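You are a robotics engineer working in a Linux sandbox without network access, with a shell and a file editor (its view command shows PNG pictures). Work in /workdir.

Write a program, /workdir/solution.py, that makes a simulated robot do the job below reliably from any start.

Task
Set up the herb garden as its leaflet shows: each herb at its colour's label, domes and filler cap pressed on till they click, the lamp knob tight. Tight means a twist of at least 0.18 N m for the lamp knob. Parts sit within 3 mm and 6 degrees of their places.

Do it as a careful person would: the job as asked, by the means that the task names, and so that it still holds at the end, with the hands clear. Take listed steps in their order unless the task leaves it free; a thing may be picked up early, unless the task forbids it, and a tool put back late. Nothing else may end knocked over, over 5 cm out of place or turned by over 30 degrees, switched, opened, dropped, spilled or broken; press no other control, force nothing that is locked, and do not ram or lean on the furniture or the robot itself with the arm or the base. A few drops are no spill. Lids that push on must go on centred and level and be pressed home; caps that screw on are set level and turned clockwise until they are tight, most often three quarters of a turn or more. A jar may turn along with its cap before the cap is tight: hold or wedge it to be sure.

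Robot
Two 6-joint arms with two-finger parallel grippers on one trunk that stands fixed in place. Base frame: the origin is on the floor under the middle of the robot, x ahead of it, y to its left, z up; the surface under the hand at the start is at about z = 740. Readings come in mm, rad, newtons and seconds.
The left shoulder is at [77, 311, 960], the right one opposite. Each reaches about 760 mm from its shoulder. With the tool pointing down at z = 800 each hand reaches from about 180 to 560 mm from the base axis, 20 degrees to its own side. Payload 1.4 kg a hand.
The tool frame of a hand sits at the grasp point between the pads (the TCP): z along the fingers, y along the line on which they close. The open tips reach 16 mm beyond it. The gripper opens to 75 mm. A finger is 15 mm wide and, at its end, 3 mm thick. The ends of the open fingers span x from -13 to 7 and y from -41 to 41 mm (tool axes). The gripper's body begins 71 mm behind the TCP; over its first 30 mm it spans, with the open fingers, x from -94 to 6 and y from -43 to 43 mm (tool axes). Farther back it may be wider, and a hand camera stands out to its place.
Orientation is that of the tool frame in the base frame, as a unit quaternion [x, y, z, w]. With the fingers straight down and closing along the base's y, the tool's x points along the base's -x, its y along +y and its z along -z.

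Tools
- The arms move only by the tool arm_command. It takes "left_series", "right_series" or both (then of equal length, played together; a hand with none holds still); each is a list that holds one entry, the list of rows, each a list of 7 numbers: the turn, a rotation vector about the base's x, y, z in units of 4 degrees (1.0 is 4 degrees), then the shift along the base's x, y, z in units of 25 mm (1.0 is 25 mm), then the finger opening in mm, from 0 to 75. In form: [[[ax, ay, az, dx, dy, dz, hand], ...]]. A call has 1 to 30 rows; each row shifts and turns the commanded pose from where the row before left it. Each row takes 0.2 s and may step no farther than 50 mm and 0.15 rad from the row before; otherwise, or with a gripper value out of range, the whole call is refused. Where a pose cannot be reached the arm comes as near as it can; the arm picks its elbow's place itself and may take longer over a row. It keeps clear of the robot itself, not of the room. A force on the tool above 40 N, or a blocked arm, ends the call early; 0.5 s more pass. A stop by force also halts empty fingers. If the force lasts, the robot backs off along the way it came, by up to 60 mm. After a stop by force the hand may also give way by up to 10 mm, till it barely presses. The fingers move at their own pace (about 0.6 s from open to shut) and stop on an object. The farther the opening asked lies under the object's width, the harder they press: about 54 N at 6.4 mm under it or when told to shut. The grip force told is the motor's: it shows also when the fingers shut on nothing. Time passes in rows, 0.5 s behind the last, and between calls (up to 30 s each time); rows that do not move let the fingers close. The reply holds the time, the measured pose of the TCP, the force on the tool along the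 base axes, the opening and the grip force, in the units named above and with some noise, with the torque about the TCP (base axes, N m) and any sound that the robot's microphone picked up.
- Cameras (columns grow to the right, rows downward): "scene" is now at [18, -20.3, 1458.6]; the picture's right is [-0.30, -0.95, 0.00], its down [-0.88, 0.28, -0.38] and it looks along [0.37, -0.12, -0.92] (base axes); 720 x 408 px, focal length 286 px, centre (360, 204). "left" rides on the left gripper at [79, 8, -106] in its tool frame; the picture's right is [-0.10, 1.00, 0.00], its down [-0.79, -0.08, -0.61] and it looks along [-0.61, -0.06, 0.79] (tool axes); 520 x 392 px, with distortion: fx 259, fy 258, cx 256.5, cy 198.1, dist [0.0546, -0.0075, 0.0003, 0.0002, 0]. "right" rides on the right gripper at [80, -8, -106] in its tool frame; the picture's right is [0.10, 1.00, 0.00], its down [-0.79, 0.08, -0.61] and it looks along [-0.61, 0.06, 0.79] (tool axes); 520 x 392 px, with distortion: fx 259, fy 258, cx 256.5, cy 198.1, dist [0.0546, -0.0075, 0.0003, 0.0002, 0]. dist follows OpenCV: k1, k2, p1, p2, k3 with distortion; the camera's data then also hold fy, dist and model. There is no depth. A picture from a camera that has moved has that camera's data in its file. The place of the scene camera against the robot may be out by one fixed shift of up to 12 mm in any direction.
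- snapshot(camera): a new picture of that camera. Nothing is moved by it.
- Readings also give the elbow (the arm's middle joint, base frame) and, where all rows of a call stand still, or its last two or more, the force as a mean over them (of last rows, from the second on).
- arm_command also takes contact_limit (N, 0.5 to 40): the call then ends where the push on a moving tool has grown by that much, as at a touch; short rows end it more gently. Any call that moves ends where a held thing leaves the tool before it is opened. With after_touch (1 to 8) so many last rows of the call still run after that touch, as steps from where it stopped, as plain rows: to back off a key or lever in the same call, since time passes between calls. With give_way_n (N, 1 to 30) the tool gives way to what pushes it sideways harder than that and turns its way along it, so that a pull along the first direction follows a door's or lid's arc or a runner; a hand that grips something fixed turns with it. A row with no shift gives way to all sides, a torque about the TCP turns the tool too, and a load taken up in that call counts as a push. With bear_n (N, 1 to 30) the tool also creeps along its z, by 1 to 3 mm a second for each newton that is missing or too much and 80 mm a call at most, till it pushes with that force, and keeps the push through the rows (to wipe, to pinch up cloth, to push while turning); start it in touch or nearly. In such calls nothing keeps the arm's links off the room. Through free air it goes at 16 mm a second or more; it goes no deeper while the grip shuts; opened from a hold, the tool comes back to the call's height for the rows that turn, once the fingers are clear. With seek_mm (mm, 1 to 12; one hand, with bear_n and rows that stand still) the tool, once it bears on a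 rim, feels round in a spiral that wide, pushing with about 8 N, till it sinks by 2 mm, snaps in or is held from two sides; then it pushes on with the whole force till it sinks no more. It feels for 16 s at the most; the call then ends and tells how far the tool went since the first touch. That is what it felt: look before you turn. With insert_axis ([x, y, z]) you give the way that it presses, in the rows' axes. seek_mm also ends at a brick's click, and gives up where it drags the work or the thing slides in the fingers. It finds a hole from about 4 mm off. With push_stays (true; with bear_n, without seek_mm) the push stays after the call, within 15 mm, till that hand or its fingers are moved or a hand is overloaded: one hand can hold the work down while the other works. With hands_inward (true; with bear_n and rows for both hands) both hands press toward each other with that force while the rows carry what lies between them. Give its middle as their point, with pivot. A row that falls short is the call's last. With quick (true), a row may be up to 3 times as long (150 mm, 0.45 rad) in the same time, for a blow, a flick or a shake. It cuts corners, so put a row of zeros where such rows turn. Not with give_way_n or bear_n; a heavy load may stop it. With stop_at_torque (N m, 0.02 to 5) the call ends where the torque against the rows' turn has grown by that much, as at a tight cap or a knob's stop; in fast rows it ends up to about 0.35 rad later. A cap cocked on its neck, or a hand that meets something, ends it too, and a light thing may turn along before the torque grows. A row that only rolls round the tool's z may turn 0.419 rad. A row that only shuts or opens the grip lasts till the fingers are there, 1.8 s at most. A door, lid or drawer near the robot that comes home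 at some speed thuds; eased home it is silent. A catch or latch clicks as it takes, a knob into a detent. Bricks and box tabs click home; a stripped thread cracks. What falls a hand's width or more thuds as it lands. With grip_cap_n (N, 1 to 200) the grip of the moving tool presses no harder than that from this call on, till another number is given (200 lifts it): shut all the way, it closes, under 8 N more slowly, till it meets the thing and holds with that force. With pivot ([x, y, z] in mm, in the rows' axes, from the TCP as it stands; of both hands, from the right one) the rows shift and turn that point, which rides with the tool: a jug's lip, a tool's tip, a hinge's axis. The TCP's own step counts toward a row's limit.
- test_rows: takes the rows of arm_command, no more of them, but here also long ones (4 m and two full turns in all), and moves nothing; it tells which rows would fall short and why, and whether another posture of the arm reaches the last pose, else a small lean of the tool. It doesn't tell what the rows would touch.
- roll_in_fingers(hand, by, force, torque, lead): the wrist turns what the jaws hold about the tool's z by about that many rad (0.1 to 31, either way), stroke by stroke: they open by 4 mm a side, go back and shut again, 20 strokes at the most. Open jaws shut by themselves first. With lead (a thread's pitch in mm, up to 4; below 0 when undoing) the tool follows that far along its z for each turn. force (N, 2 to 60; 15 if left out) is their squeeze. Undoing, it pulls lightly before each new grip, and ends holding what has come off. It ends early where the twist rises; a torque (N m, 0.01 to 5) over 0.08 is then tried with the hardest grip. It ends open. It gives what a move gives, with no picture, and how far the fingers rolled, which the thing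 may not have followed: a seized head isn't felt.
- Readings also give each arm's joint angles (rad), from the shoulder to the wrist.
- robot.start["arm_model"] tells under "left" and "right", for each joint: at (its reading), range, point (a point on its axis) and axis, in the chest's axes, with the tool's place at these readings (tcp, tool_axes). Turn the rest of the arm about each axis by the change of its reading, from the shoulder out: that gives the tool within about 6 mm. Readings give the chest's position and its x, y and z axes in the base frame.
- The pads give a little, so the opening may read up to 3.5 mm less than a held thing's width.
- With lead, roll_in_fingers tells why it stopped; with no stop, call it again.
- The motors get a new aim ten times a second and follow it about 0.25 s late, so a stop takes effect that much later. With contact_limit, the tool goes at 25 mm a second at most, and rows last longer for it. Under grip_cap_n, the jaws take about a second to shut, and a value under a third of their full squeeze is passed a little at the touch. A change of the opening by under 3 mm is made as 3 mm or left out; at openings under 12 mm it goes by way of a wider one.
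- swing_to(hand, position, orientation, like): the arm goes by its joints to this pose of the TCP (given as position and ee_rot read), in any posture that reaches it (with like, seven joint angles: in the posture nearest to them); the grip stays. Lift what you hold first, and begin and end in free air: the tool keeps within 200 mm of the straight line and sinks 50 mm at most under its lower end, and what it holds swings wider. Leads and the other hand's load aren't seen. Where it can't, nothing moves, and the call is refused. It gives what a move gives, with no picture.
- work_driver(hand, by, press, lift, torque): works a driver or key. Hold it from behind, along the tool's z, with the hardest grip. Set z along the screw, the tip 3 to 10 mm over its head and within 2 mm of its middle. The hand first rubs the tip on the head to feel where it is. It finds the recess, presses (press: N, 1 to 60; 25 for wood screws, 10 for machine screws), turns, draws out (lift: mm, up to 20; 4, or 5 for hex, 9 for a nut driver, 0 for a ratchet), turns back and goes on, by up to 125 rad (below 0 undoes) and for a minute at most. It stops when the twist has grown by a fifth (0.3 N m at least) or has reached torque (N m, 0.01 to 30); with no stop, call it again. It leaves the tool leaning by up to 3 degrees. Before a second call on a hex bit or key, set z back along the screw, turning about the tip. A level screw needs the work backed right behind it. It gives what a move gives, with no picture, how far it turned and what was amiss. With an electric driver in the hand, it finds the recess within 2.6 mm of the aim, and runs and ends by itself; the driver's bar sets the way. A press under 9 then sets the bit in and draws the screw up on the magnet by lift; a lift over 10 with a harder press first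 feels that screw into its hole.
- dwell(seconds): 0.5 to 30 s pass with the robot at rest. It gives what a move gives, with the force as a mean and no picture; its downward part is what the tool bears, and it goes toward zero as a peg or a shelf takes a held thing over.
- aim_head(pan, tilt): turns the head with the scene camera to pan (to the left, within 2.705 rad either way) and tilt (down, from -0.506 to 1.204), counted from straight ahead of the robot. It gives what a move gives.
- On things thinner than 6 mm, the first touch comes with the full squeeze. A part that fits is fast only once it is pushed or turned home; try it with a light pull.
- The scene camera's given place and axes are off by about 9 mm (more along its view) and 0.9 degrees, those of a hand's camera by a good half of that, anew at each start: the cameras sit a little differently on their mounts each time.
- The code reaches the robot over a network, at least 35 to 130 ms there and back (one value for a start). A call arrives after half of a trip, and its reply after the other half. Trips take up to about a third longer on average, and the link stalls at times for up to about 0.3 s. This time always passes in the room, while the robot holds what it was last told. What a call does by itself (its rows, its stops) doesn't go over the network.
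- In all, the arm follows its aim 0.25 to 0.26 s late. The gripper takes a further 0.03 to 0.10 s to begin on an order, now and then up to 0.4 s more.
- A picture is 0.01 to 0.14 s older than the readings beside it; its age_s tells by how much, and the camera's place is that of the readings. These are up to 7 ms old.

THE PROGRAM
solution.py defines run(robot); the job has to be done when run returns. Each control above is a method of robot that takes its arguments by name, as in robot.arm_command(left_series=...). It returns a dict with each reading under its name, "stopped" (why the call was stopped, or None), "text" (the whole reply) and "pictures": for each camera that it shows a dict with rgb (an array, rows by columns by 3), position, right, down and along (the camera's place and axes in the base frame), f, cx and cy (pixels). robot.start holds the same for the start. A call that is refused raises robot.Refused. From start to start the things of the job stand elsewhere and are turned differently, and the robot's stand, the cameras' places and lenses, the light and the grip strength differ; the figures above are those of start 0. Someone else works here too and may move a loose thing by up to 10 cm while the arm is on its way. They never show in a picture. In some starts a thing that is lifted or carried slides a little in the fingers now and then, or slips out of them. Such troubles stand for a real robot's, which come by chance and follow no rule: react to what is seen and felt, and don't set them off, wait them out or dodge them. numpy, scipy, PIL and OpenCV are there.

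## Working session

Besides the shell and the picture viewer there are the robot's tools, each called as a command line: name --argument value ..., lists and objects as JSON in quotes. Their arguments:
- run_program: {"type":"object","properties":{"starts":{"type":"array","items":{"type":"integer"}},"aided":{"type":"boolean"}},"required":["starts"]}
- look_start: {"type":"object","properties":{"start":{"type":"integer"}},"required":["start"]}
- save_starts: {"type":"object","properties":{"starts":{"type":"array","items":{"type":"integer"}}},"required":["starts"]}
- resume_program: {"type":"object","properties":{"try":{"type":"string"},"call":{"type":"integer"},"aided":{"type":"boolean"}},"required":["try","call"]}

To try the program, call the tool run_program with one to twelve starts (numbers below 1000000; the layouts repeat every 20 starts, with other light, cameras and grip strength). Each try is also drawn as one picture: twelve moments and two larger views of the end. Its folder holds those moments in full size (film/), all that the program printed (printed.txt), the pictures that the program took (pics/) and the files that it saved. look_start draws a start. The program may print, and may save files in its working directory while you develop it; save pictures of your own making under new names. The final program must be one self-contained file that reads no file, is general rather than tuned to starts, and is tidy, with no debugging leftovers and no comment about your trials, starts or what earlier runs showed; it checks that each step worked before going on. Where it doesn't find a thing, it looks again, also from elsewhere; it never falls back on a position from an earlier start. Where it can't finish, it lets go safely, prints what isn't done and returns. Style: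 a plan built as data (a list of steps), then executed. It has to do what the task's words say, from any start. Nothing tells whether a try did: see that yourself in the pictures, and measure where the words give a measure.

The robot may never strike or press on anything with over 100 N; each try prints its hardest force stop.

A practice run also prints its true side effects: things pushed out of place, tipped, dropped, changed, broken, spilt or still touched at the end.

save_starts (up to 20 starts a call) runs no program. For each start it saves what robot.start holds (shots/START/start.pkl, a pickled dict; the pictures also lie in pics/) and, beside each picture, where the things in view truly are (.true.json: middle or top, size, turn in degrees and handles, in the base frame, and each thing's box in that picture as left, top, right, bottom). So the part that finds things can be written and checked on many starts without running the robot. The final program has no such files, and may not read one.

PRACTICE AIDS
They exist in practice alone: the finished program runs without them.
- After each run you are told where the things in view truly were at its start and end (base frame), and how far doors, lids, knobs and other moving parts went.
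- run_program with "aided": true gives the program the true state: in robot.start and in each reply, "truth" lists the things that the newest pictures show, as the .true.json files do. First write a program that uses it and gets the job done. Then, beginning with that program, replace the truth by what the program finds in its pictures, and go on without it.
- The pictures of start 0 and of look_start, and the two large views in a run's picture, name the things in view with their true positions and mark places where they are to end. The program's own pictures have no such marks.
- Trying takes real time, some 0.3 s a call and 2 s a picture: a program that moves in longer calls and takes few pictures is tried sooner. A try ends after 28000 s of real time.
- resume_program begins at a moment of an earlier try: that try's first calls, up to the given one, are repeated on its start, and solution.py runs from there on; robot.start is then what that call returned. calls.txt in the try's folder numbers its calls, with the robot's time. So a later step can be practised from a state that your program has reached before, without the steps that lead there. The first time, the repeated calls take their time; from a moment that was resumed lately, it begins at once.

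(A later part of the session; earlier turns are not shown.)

View /workdir/pics/s.png

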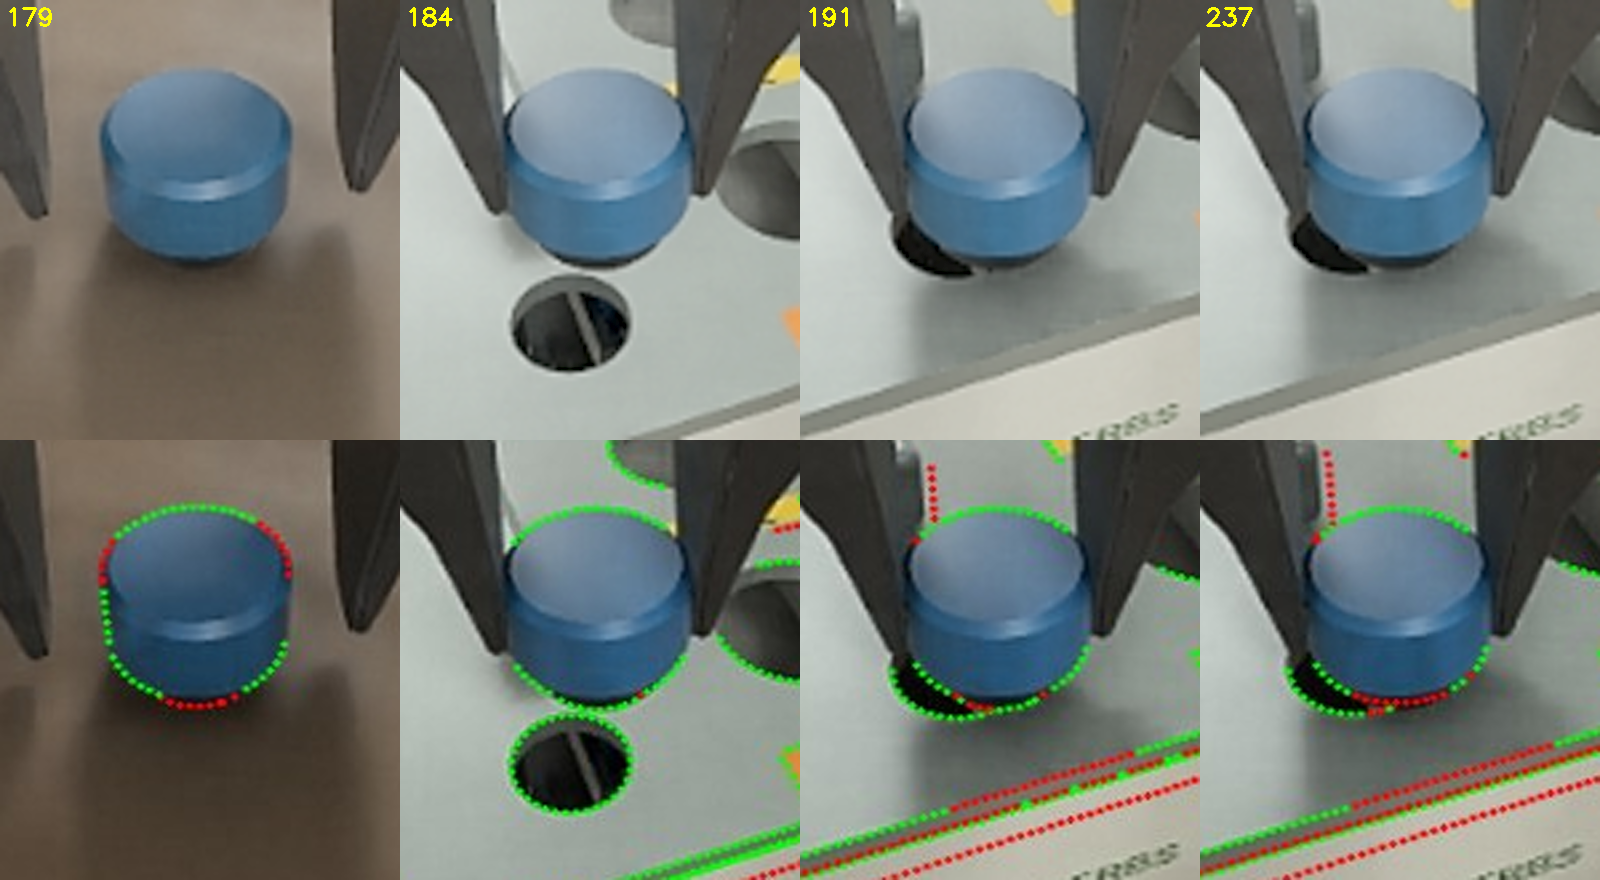

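View /workdir/pics/m.png

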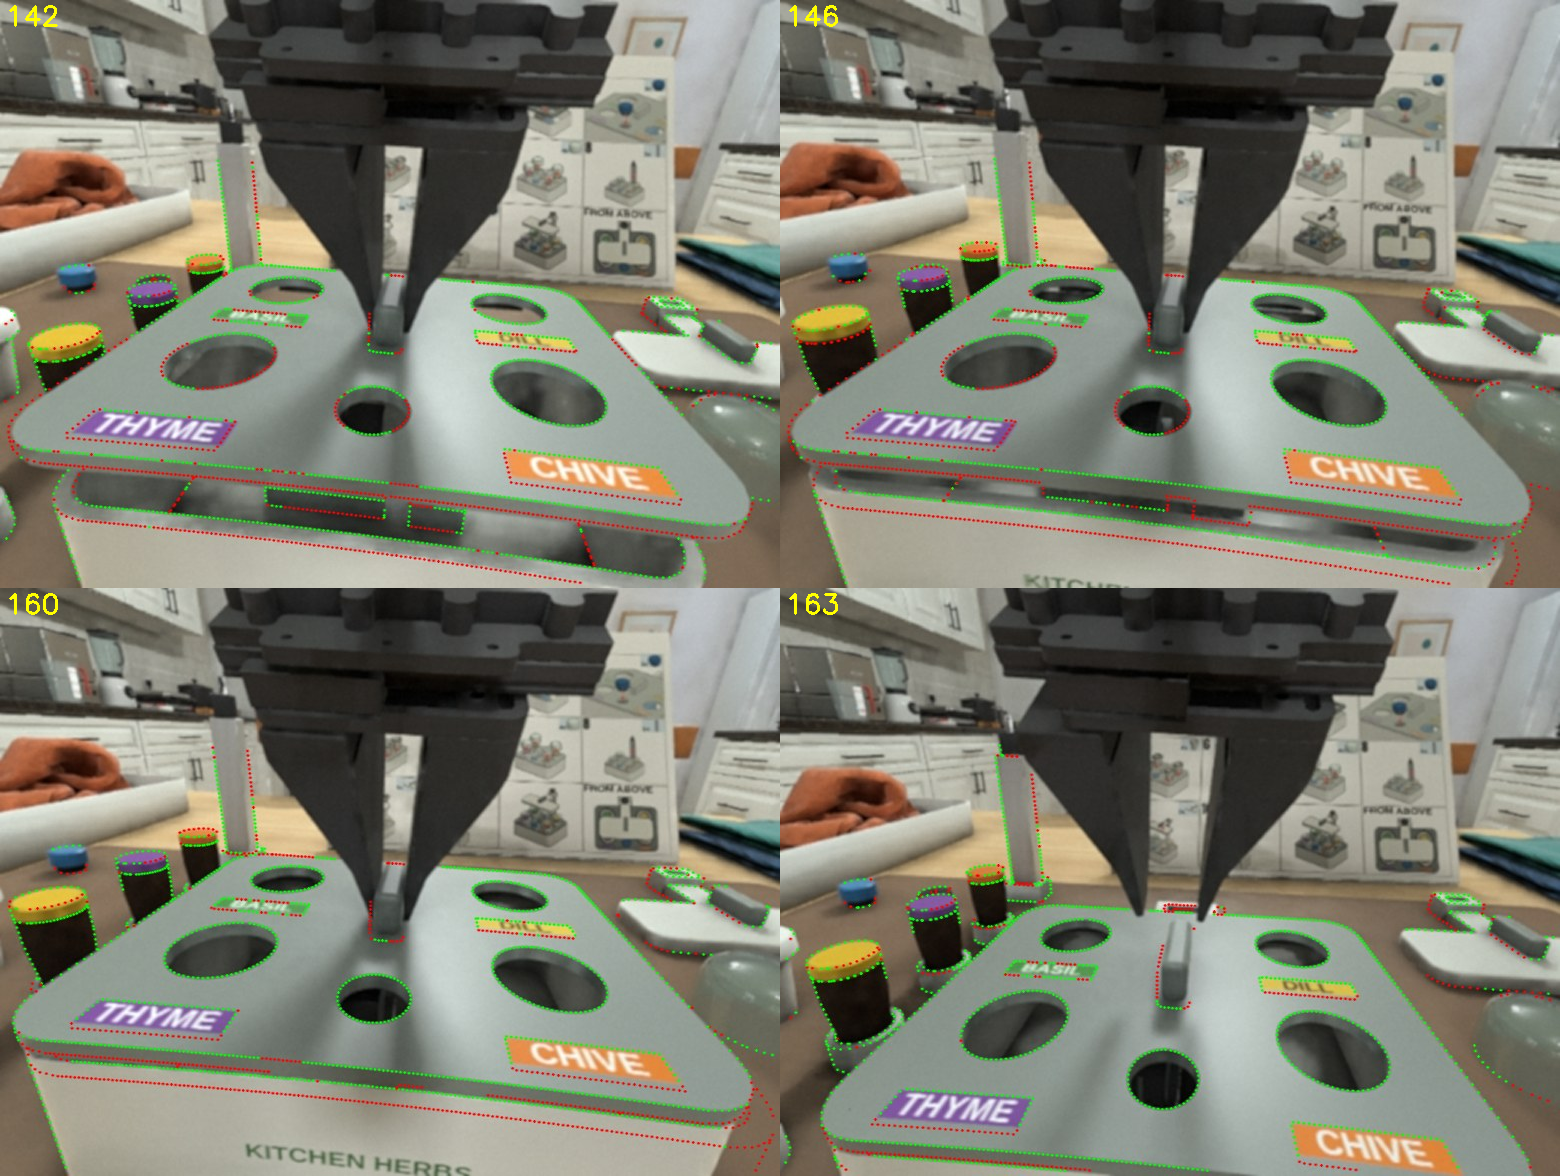

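```bash
cd /workdir; ls; wc -l src/*.py dev/*.py; cat solution.py; cat src/a_geom.py src/b_kit.py
```

```text
dev
pics
runs
shots
solution.py
src
start0
tab.py
   290 src/a_geom.py
   116 src/b_kit.py
    53 src/c_chain.py
   185 src/d_sight.py
   120 src/e_arm.py
   220 src/f_bench.py
   116 src/g_way.py
   131 src/h_skills.py
    56 src/i_job.py
   111 dev/ba.py
    36 dev/base.py
    16 dev/cam.py
    14 dev/crop.py
    77 dev/harness.py
    31 dev/kin.py
    53 dev/kitp.py
     7 dev/lk.py
    15 dev/mont.py
    17 dev/t1.py
    63 dev/t10.py
    10 dev/t11.py
    26 dev/t12.py
     8 dev/t13.py
    19 dev/t14.py
    28 dev/t15.py
    21 dev/t16.py
     6 dev/t17.py
    16 dev/t18.py
    22 dev/t19.py
     6 dev/t2.py
    24 dev/t20.py
    12 dev/t21.py
    12 dev/t22.py
    10 dev/t3.py
    10 dev/t4.py
     7 dev/t5.py
    25 dev/t6.py
    13 dev/t7.py
    17 dev/t8.py
    15 dev/t9.py
    18 dev/vis.py
     9 dev/zm.py
  2061 total
import sys; sys.path[:0]=['/workdir/src','/workdir/dev']
import harness
def run(robot):
    harness.main(robot,last=6)
import functools
import itertools

import cv2
import numpy as np
from scipy.ndimage import maximum_filter1d
from scipy.spatial import ConvexHull
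from scipy.spatial.transform import Rotation

# ---------------------------------------------------------------- poses (4 x 4, mm)

UP = np.array([0.0, 0.0, 1.0])
TABLE = 745.0                                             # roughly; the pictures tell the rest


def pose(at=(0, 0, 0), turn=None):
    T = np.eye(4)
    T[:3, 3] = at
    if turn is not None:
        T[:3, :3] = turn
    return T


def spin(vector):
    return cv2.Rodrigues(np.asarray(vector, float))[0]


def spin_of(turn):
    return Rotation.from_matrix(turn[:3, :3]).as_rotvec()


def about(axis, degrees):
    return spin(np.eye(3)["xyz".index(axis)] * np.radians(degrees))


def inverse(T):
    return pose(-T[:3, :3].T @ T[:3, 3], T[:3, :3].T)


def carry(T, points):
    return np.asarray(points, float) @ T[:3, :3].T + T[:3, 3]


def nudged(T, step):
    """T shifted by step[:3] and turned about its own origin by step[3:], in the outer axes."""
    return pose(T[:3, 3] + step[:3], spin(step[3:]) @ T[:3, :3])


def between(A, B):
    """The step that nudges A to B."""
    return np.r_[B[:3, 3] - A[:3, 3], spin_of(B[:3, :3] @ A[:3, :3].T)]


def yaw_of(T):
    return np.degrees(np.arctan2(-T[0, 1], T[1, 1]))


def lean_of(T):
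    return np.degrees(np.arccos(np.clip(T[2, 2], -1, 1)))


def raised(T, height):
    return pose(height * UP) @ T


def unit(v):
    return v / (np.linalg.norm(v, axis=-1, keepdims=True) + 1e-12)


# ---------------------------------------------------------------- shapes

MAT, GLASS = (122, 98, 80), (134, 134, 120)


def ring(radius, z, half=(0, 0), at=(0, 0), n=10):
    """The line at `radius` round a rectangle of `half` sides: a circle, a rounded or (n = 0) a sharp rectangle."""
    points = []
    for k, sign in enumerate(np.array([(1, 1), (-1, 1), (-1, -1), (1, -1)])):
        if n == 0:
            points.append(sign * (np.array(half) + radius))
            continue
        for a in (k + np.arange(n + any(half)) / n) * np.pi / 2:
            points.append(sign * half + radius * np.array([np.cos(a), np.sin(a)]))
    return np.c_[np.array(points) + at, np.full(len(points), float(z))]


def sweep(profile, half=(0, 0), at=(0, 0), n=10, tube=False):
    """A solid from rings (radius, z), listed from the bottom out, up and in again."""
    rings = [ring(r, z, half, at, n) for r, z in profile]
    m, count = len(rings[0]), len(rings)
    faces = []
    for k in range(count if tube else count - 1):
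        a, b = k * m, (k + 1) % count * m
        for i in range(m):
            j = (i + 1) % m
            faces += [(a + i, a + j, b + j), (a + i, b + j, b + i)]
    if not tube:
        top = (count - 1) * m
        for i in range(1, m - 1):
            faces += [(0, i + 1, i), (top, top + i, top + i + 1)]
    return np.vstack(rings), np.array(faces)


def block(half, low, high, at=(0, 0)):
    return sweep([(0, low), (0, high)], half, at, 0)


def frame(half, wall, low, high, at=(0, 0)):
    return sweep([(0, low), (wall, low), (wall, high), (0, high)], half, at, 0, True)


def hull(points):
    points = np.array(points, float)
    h = ConvexHull(points, qhull_options="QJ")
    faces = h.simplices.copy()
    a, b, c = points[faces].transpose(1, 0, 2)
    flip = np.sum(np.cross(b - a, c - a) * h.equations[:, :3], 1) < 0
    faces[flip] = faces[flip, ::-1]
    return points, faces


def patch(line):
    """A flat mark that looks up: a label, or the mouth of a hole."""
    return line + 0.02 * UP, np.array([(0, i, i + 1) for i in range(1, len(line) - 1)])


class Shape:
    """Coloured solids; gives the edges that a camera would see, and what a ray meets."""

    def __init__(self, solids):
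        self.clear = solids[0][0] == GLASS
        starts = np.cumsum([0] + [len(points) for _, (points, _) in solids])
        self.points = np.vstack([points for _, (points, _) in solids])
        self.faces = np.vstack([faces + start for (_, (_, faces)), start in zip(solids, starts)])
        self.colours = np.vstack([np.tile(colour, (len(faces), 1)) for colour, (_, faces) in solids]).astype(float)
        a, b, c = self.points[self.faces].transpose(1, 0, 2)
        self.normals = unit(np.cross(b - a, c - a))
        sides = {}
        for k, face in enumerate(self.faces.tolist()):
            for i, j in zip(face, face[1:] + face[:1]):
                sides[i, j] = k
        edges = np.array([(i, j, k, sides.get((j, i), k)) for (i, j), k in sides.items() if i < j or (j, i) not in sides])
        bend = np.sum(self.normals[edges[:, 2]] * self.normals[edges[:, 3]], 1)
        bend[edges[:, 2] == edges[:, 3]] = 0
        edges, self.sharp = edges[bend < 0.99999], bend[bend < 0.99999] < 0.6
        self.ends, self.left, self.right = edges[:, :2], self.normals[edges[:, 2]], self.normals[edges[:, 3]]
        self.middle = (self.points.min(0) + self.points.max(0)) / 2
        self.radius = np.linalg.norm(self.points - self.middle, axis=1).max()

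    def outline(self, eye, focal, spacing):
        """Edge numbers and places along them, about `spacing` pixels apart, seen from `eye`."""
        a, b = self.points[self.ends].transpose(1, 0, 2)
        sight = eye - (a + b) / 2
        distance = np.maximum(np.linalg.norm(sight, axis=1), 30)
        left, right = np.sum(self.left * sight, 1) > 0, np.sum(self.right * sight, 1) > 0
        seen = np.flatnonzero((left != right) | (self.sharp & left & right))
        length = np.linalg.norm(np.cross((b - a)[seen], unit(sight[seen])), axis=1) * focal / distance[seen]
        total = np.r_[0, np.cumsum(length)]
        marks = np.arange(spacing / 2, total[-1], spacing)
        k = np.searchsorted(total, marks) - 1
        return seen[k], (marks - total[k]) / length[k]

    @functools.lru_cache(maxsize=None)
    def skin(self, spacing):
        """Points all over the faces, about so far apart."""
        found = []
        for a, b, c in self.points[self.faces]:
            n = int(np.linalg.norm([b - a, c - b, a - c], axis=1).max() / spacing * 2) + 1
            i, j = np.nonzero(np.add.outer(range(n + 1), range(n + 1)) <= n)
            found.append(a + np.outer(i / n, b - a) + np.outer(j / n, c - a))
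        found = np.vstack([self.points] + found)
        return found[np.unique(np.round(found / spacing), axis=0, return_index=True)[1]]

    def cast(self, eye, rays):
        """For unit rays from `eye`: the numbers of those that meet a face, how far off, and which face."""
        towards = self.middle - eye
        near = np.flatnonzero(towards @ towards - np.maximum(rays @ towards, 0) ** 2 < self.radius ** 2)
        front = np.flatnonzero(np.sum((self.points[self.faces[:, 0]] - eye) * self.normals, 1) < 0)
        if not len(near) or not len(front):
            return near[:0], near[:0], near[:0]
        a, b, c = (self.points[self.faces[front]] - eye).transpose(1, 0, 2)
        u, v, w = (rays[near] @ np.cross(p, q).T for p, q in ((b, a), (c, b), (a, c)))
        i, j = np.nonzero((u >= 0) & (v >= 0) & (w >= 0))
        return near[i], np.sum(a * np.cross(c, b), 1)[j] / (u[i, j] + v[i, j] + w[i, j] + 1e-9), front[j]


def cast(things, eye, rays):
    """Distance, shaded colour and number (-1: none) of the first thing on each ray; things are (shape, pose)."""
    depth, colour, owner = np.full(len(rays), 1e4), np.tile(np.array(MAT, float), (len(rays), 1)), np.full(len(rays), -1)
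    for k, (shape, T) in enumerate(things):
        i, far, face = shape.cast(carry(inverse(T), eye), rays @ T[:3, :3])
        order = np.argsort(-far)
        order = order[far[order] < depth[i[order]]]
        i, face = i[order], face[order]
        depth[i], owner[i] = far[order], k
        colour[i] = shape.colours[face] * (1 - (0.15 if shape.clear else 0.45) * (1 - shape.normals[face] @ T[2, :3]))[:, None]
    return depth, colour, owner


# ---------------------------------------------------------------- pictures

def hues(colour):
    """Log brightness, redness and yellowness."""
    red, green, blue = np.moveaxis(np.maximum(np.asarray(colour, np.float32)[..., :3], 0), -1, 0)
    total = red + green + blue + 60
    return np.stack([np.log(total), (red - green) / total, (green - blue) / total], -1)


def kinship(seen, expected):
    """From 1 for hues that the same stuff shows in some light, to 0."""
    miss, vivid = (seen - expected) ** 2, 0.022 + 0.3 * np.linalg.norm(expected[..., 1:], axis=-1)
    return np.exp(-0.5 * (miss[..., 0] / 0.3 ** 2 + (miss[..., 1] + miss[..., 2]) / vivid ** 2))


class Picture:
    """tone holds the colours, balanced on the mat, and as a fourth channel the green tint of clear plastic."""

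    def __init__(self, data):
        self.rgb = np.asarray(data["rgb"])
        self.height, self.width = self.rgb.shape[:2]
        self.focal = np.array([data["f"], data.get("fy", data["f"])], float)
        self.centre = np.array([data["cx"], data["cy"]], float) - 0.5 * ("dist" not in data)
        self.dist = np.array(data.get("dist", np.zeros(5)), float)
        axes = np.array([data["right"], data["down"], data["along"]], float).T
        self.told = pose(data["position"], Rotation.from_matrix(axes).as_matrix())
        self.pose = self.told
        tone = cv2.GaussianBlur(self.rgb.astype(np.float32), (0, 0), 0.6)
        grid = np.mgrid[4:self.width:6, 4:self.height:6].reshape(2, -1).T
        x, y, _ = self.on_level(grid, TABLE).T
        colours = tone[grid[:, 1], grid[:, 0]][(np.abs(x - 480) < 200) & (np.abs(y) < 360)]
        mat = np.array(MAT) * (0.97, 1.04, 1.08)
        for width in (0.03, 0.02, 0.015, 0.015):
            weight = np.exp(-0.5 * np.sum(((hues(colours) - hues(mat)) / [10 * width, width, width]) ** 2, 1))
            mat = (weight @ colours + 10 * mat) / (weight.sum() + 10)
        tone *= MAT / mat
        tint = cv2.GaussianBlur(np.clip(-2000 * hues(tone)[..., 1], -160, 10), (0, 0), 1.2)
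        self.tone = np.dstack([tone, tint])

    def blurred(self, sigma):
        return cv2.GaussianBlur(self.tone, (0, 0), max(sigma, 0.1))

    def pixels(self, local):
        """Pixels of points given in the camera's frame."""
        flat = local[..., :2] / np.maximum(local[..., 2:], 1e-3)
        r2 = np.minimum(np.sum(flat ** 2, -1, keepdims=True), 3)
        k1, k2, p1, p2, k3 = self.dist
        x, y = flat[..., :1], flat[..., 1:]
        skew = np.concatenate([2 * p1 * x * y + p2 * (r2 + 2 * x * x), p1 * (r2 + 2 * y * y) + 2 * p2 * x * y], -1)
        return (flat * (1 + r2 * (k1 + r2 * (k2 + r2 * k3))) + skew) * self.focal + self.centre

    def project(self, points):
        return self.pixels(carry(inverse(self.pose), points))

    def rays(self, pixels):
        K = np.array([[self.focal[0], 0, self.centre[0]], [0, self.focal[1], self.centre[1]], [0, 0, 1]])
        flat = cv2.undistortPoints(np.asarray(pixels, float).reshape(-1, 1, 2), K, self.dist)[:, 0]
        return unit(np.c_[flat, np.ones(len(flat))] @ self.pose[:3, :3].T)

    def on_level(self, pixels, z):
        rays, eye = self.rays(pixels), self.pose[:3, 3]
        return eye + rays * ((z - eye[2]) / np.minimum(rays[:, 2:], -1e-3))

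    def inside(self, pixels, border=3):
        return np.all((pixels > border) & (pixels < [self.width - 1 - border, self.height - 1 - border]), -1)

    def sample(self, pixels, image=None):
        pixels = np.asarray(pixels, np.float32)
        grid = pixels.reshape(len(pixels), -1, 2)
        image = self.tone if image is None else image
        out = np.vstack([cv2.remap(image, g[..., 0], g[..., 1], cv2.INTER_LINEAR, borderMode=cv2.BORDER_REPLICATE)
                         for g in np.array_split(grid, len(grid) // 30000 + 1)])
        return out.reshape(pixels.shape[:-1] + image.shape[2:])

    def edges(self, pixels, normals, contrast, reach, floor=2.0):
        """For each point the offset of the likeliest edge along its normal, and that edge's weight (0: none)."""
        steps = np.arange(-reach - 1, reach + 1.01, 0.5)
        line = pixels[:, None] + steps[:, None] * normals[:, None]
        side = 1.2 * normals[:, None, ::-1] * [1, -1]
        colour = (self.sample(line - side) + self.sample(line) + self.sample(line + side)) / 3
        change = colour[:, 2:] - colour[:, :-2]
        known = np.linalg.norm(contrast, axis=1, keepdims=True) > 12
        slope = np.where(known, np.einsum("nkc,nc->nk", change, unit(contrast)), np.linalg.norm(change[..., :3], axis=2)) / 3 ** 0.5
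        before, at, after, steps = slope[:, :-2], slope[:, 1:-1], slope[:, 2:], steps[2:-2]
        peak = (at >= before) & (at > after) & (at > floor)
        merit = peak * np.sqrt(np.abs(at)) * np.exp(-0.5 * (steps / (0.6 * reach)) ** 2)
        row, k = np.arange(len(pixels)), merit.argmax(1)
        before, at, after = before[row, k], at[row, k], after[row, k]
        offset = steps[k] + 0.25 * (after - before) / np.maximum(2 * at - before - after, 1e-6)
        found = peak[row, k]
        return np.where(found, offset, 0), found * np.where(known[:, 0], 1, 0.3) * at ** 2 / (at ** 2 + (2.5 * floor) ** 2)
from a_geom import *

# ---------------------------------------------------------------- the kit (mm; origins at the middle of the foot, x to the back)

WHITE, PALE, GREY, BLACK = (245, 236, 225), (180, 172, 160), (153, 153, 143), (66, 63, 60)
STEEL, SHEEN, RUBBER, HOLE = (170, 165, 155), (235, 205, 180), (48, 48, 48), (60, 49, 40)
BLUE, FOAM, SOIL = (80, 135, 182), (42, 102, 152), (50, 34, 22)
HERBS = {"basil": (80, 150, 68), "dill": (234, 185, 57), "thyme": (144, 91, 163), "chive": (234, 126, 59)}
HOLES = [(36, -52), (36, 52), (-26, -52), (-26, 52)]
LABELS = [(4.5, -52), (4.5, 52), (-59, -52), (-59, 52)]
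FILLER, SOCKET, PUMP_POCKET, FILTER_POCKET = (-44, 0), (84.7, 0), (0, 22), (0, -24)
TANK, DECK_TOP = (68, 88), 11.8


def slab(half, corner, profile, at=(0, 0), n=5):
    return sweep([(corner + out, z) for out, z in profile], np.subtract(half, corner), at, n)


def handle(half, x, low, high):
    return slab(half, 2.5, [(0, low), (0, high - 2.5), (-0.7, high - 0.7), (-2.4, high)], (x, 0), 2)


def deck_solids(herbs=()):
    return ([(GREY, slab(TANK, 16, [(0, 8), (0, DECK_TOP)])), (GREY, handle((19.3, 6), 5.4, DECK_TOP, 28)),
             (HOLE, patch(ring(10.2, DECK_TOP, at=FILLER)))] + [(HOLE, patch(ring(16.6, DECK_TOP, at=at))) for at in HOLES]
            + [(HERBS[herb], patch(ring(0, DECK_TOP, (5, 18), at, 0))) for herb, at in zip(herbs, LABELS)])


class Kind:
    """A sort of part. folds: how many ways round it looks the same (0: round); tips: the height at which the fingertips
    hold it; widths: its width between them, by the tool's yaw on it; squeeze: the grip that it takes (N)."""

    def __init__(self, solids, count=1, folds=0, tips=None, widths=None, squeeze=None, hold=0):
        self.solids, self.shape, self.count, self.folds = solids, Shape(solids), count, folds
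        self.tips, self.widths, self.squeeze, self.hold = tips, widths, squeeze, hold
        self.height = self.shape.points[:, 2].max()


KIT = {
    "tank": Kind([(WHITE, slab(TANK, 16, [(0, 0), (0, 57.4), (-4, 57.4), (-4, 5.5)])), (PALE, patch(ring(12, 5.5, np.subtract(TANK, 16), n=5))),
                  (GREY, frame((15, 21), 4, 5.5, 15.5, PUMP_POCKET)), (GREY, frame((17.8, 7.8), 3, 5.5, 17.4, FILTER_POCKET)),
                  (WHITE, frame((7.3, 12.4), 6.2, 20, 55.5, SOCKET))],
                 folds=1, tips=36, widths={90: 4}, squeeze=50, hold=-66),
    "deck": Kind(deck_solids(), folds=1, tips=15, widths={0: 12}, squeeze=50, hold=3),
    "lamp": Kind([(WHITE, slab((32, 75), 14, [(-1.5, 0), (0, 1.5), (0, 9.8), (-1.5, 11.3)])), (GREY, handle((20, 5.8), 13.7, 11.3, 26.7)),
                  (WHITE, block((20.5, 12.8), 0, 10.4, (52.3, 0))), (WHITE, frame((5.4, 8.2), 6.8, 0, 18.2, (85, 0)))],
                 folds=1, tips=14.5, widths={0: 12}, squeeze=50, hold=13.7),
    "mast": Kind([(SHEEN, block((7, 12), 0, 135.4)), (BLACK, block((4.8, 7.9), 135.4, 153.7)),
                  (STEEL, sweep([(2.8, 153.7), (2.8, 168)], n=4))], folds=2, tips=100, widths={0: 24, 90: 14}, squeeze=35),
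    "pump": Kind([(BLACK, block((14, 20), 0, 31.4)), (GREY, sweep([(4.5, 31.4), (4.5, 44)], n=5))],
                 folds=2, tips=16, widths={0: 40, 90: 28}, squeeze=25),
    "filter": Kind([(FOAM, block((17, 7), 0, 34))], folds=2, tips=18, widths={0: 14, 90: 34}, squeeze=8),
    "basket": Kind([(WHITE, sweep([(11.8, 0), (16.9, 38.1), (20.5, 38.1), (20.5, 46.4), (13.1, 46.4), (9.5, 3)]))],
                   count=4, tips=40.5, widths={0: 41}, squeeze=10),
    **{herb: Kind([(SOIL, sweep([(9.5, 0), (12.3, 37), (12.3, 49.4)])), (colour, sweep([(12.4, 49.4), (12.4, 56)]))],
                  tips=47, widths={0: 24.5}, squeeze=6) for herb, colour in HERBS.items()},
    "cap": Kind([(BLUE, sweep([(9, 0), (9, 6), (12.9, 6), (12.9, 19), (11.9, 20)]))], tips=9.5, widths={0: 26}, squeeze=15),
    "knob": Kind([(BLACK, sweep([(6, 0), (6, 4.4), (12.2, 4.4), (12.2, 16.2)])), ((5, 5, 5), patch(ring(2.6, 16.2, n=5)))],
                 tips=5.5, widths={0: 24.5}, squeeze=25),
    "dome": Kind([(GLASS, sweep([(21.6, 0), (21.6, 23), (18.9, 29.4), (11.6, 33.6), (1, 34.6)]))],
                 count=4, tips=12, widths={0: 47}, squeeze=8),
    "holder": Kind([(STEEL, sweep([(11.3, 0), (14.6, 0), (14.6, 13.8), (11.3, 13.8)], tube=True))], count=0),
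    "stand": Kind([(STEEL, frame((7.8, 12.9), 4.1, 0, 17.4))], count=0, folds=2),
}
STANDS_IN = {"mast": "stand", **{herb: "holder" for herb in HERBS}}
MAST_IN_STAND = Shape(KIT["mast"].solids + KIT["stand"].solids)


class Thing:
    """Something in the room. host is the tank once the thing is built onto it."""

    def __init__(self, name, T, shape=None):
        self.name, self.kind, self.pose = name, KIT.get(name), T
        self.shape = shape or self.kind.shape
        self.host = None

    @property
    def middle(self):
        return carry(self.pose, self.shape.middle)

    def covers(self, other):
        """Whether the other's middle lies over this thing's ground plan."""
        plan = carry(self.pose, self.shape.points)[:, :2].astype(np.float32)
        return cv2.pointPolygonTest(cv2.convexHull(plan), other.middle[:2].tolist(), True) > -6


# ---------------------------------------------------------------- the hand (tool frame)

# Cuts through a finger: z, then x of its edges near to and far from the camera, then y of its inner and outer face.
FINGER = np.array([(-63.3, 8.6, -89.7, 3.1, 22.6), (-54.2, 7.7, -67.8, 2.7, 22.7), (-31, 6.1, -48.5, 2.3, 14.9),
                   (-12.2, 6.1, -30.7, 0.7, 7), (15.7, 5.1, -7.6, 0, 2.6)])
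TIP = np.array([-1.5, 0, 15.7])


def finger(side, pad=0.0):
    cuts = FINGER + pad * np.array([0.5, 1, -1, -1, 1])
    points = np.array([[(near, inner, z), (near, outer, z), (far, outer, z), (far, inner, z)] for z, near, far, inner, outer in cuts])
    faces = sweep([(0, z) for z in cuts[:, 0]], (1, 1), n=0)[1]
    return Shape([(RUBBER, (points.reshape(-1, 3) * [1, side, 1], faces[:, ::side]))])


FINGERS = {side: finger(side) for side in (1, -1)}
SCREENS = {side: finger(side, 1.0) for side in (1, -1)}
BODY = Shape([(RUBBER, block((53, 50), -101, -60, (-43, 0))), (RUBBER, block((45, 42), -190, -101, (-44, 0)))])
CAMERA = Shape([(RUBBER, hull([(x + dx, y, z + dz) for x, z, r in ((82, -109, 17), (5, -170, 10))
                               for dx in (-r, r) for dz in (-r, r) for y in (-r - 8, r + 8)]))])


def hand_parts(tool, width):
    """What of a hand hides things from its camera."""
    return [Thing("finger", tool @ pose((0, side * width / 2, 0)), SCREENS[side]) for side in (1, -1)] + [Thing("hand", tool, BODY)]


def hand_points(width):
    """Points all over a hand that is open so wide."""
    return np.vstack([FINGERS[side].skin(5) + (0, side * width / 2, 0) for side in (1, -1)] + [BODY.skin(12), CAMERA.skin(10)])
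```

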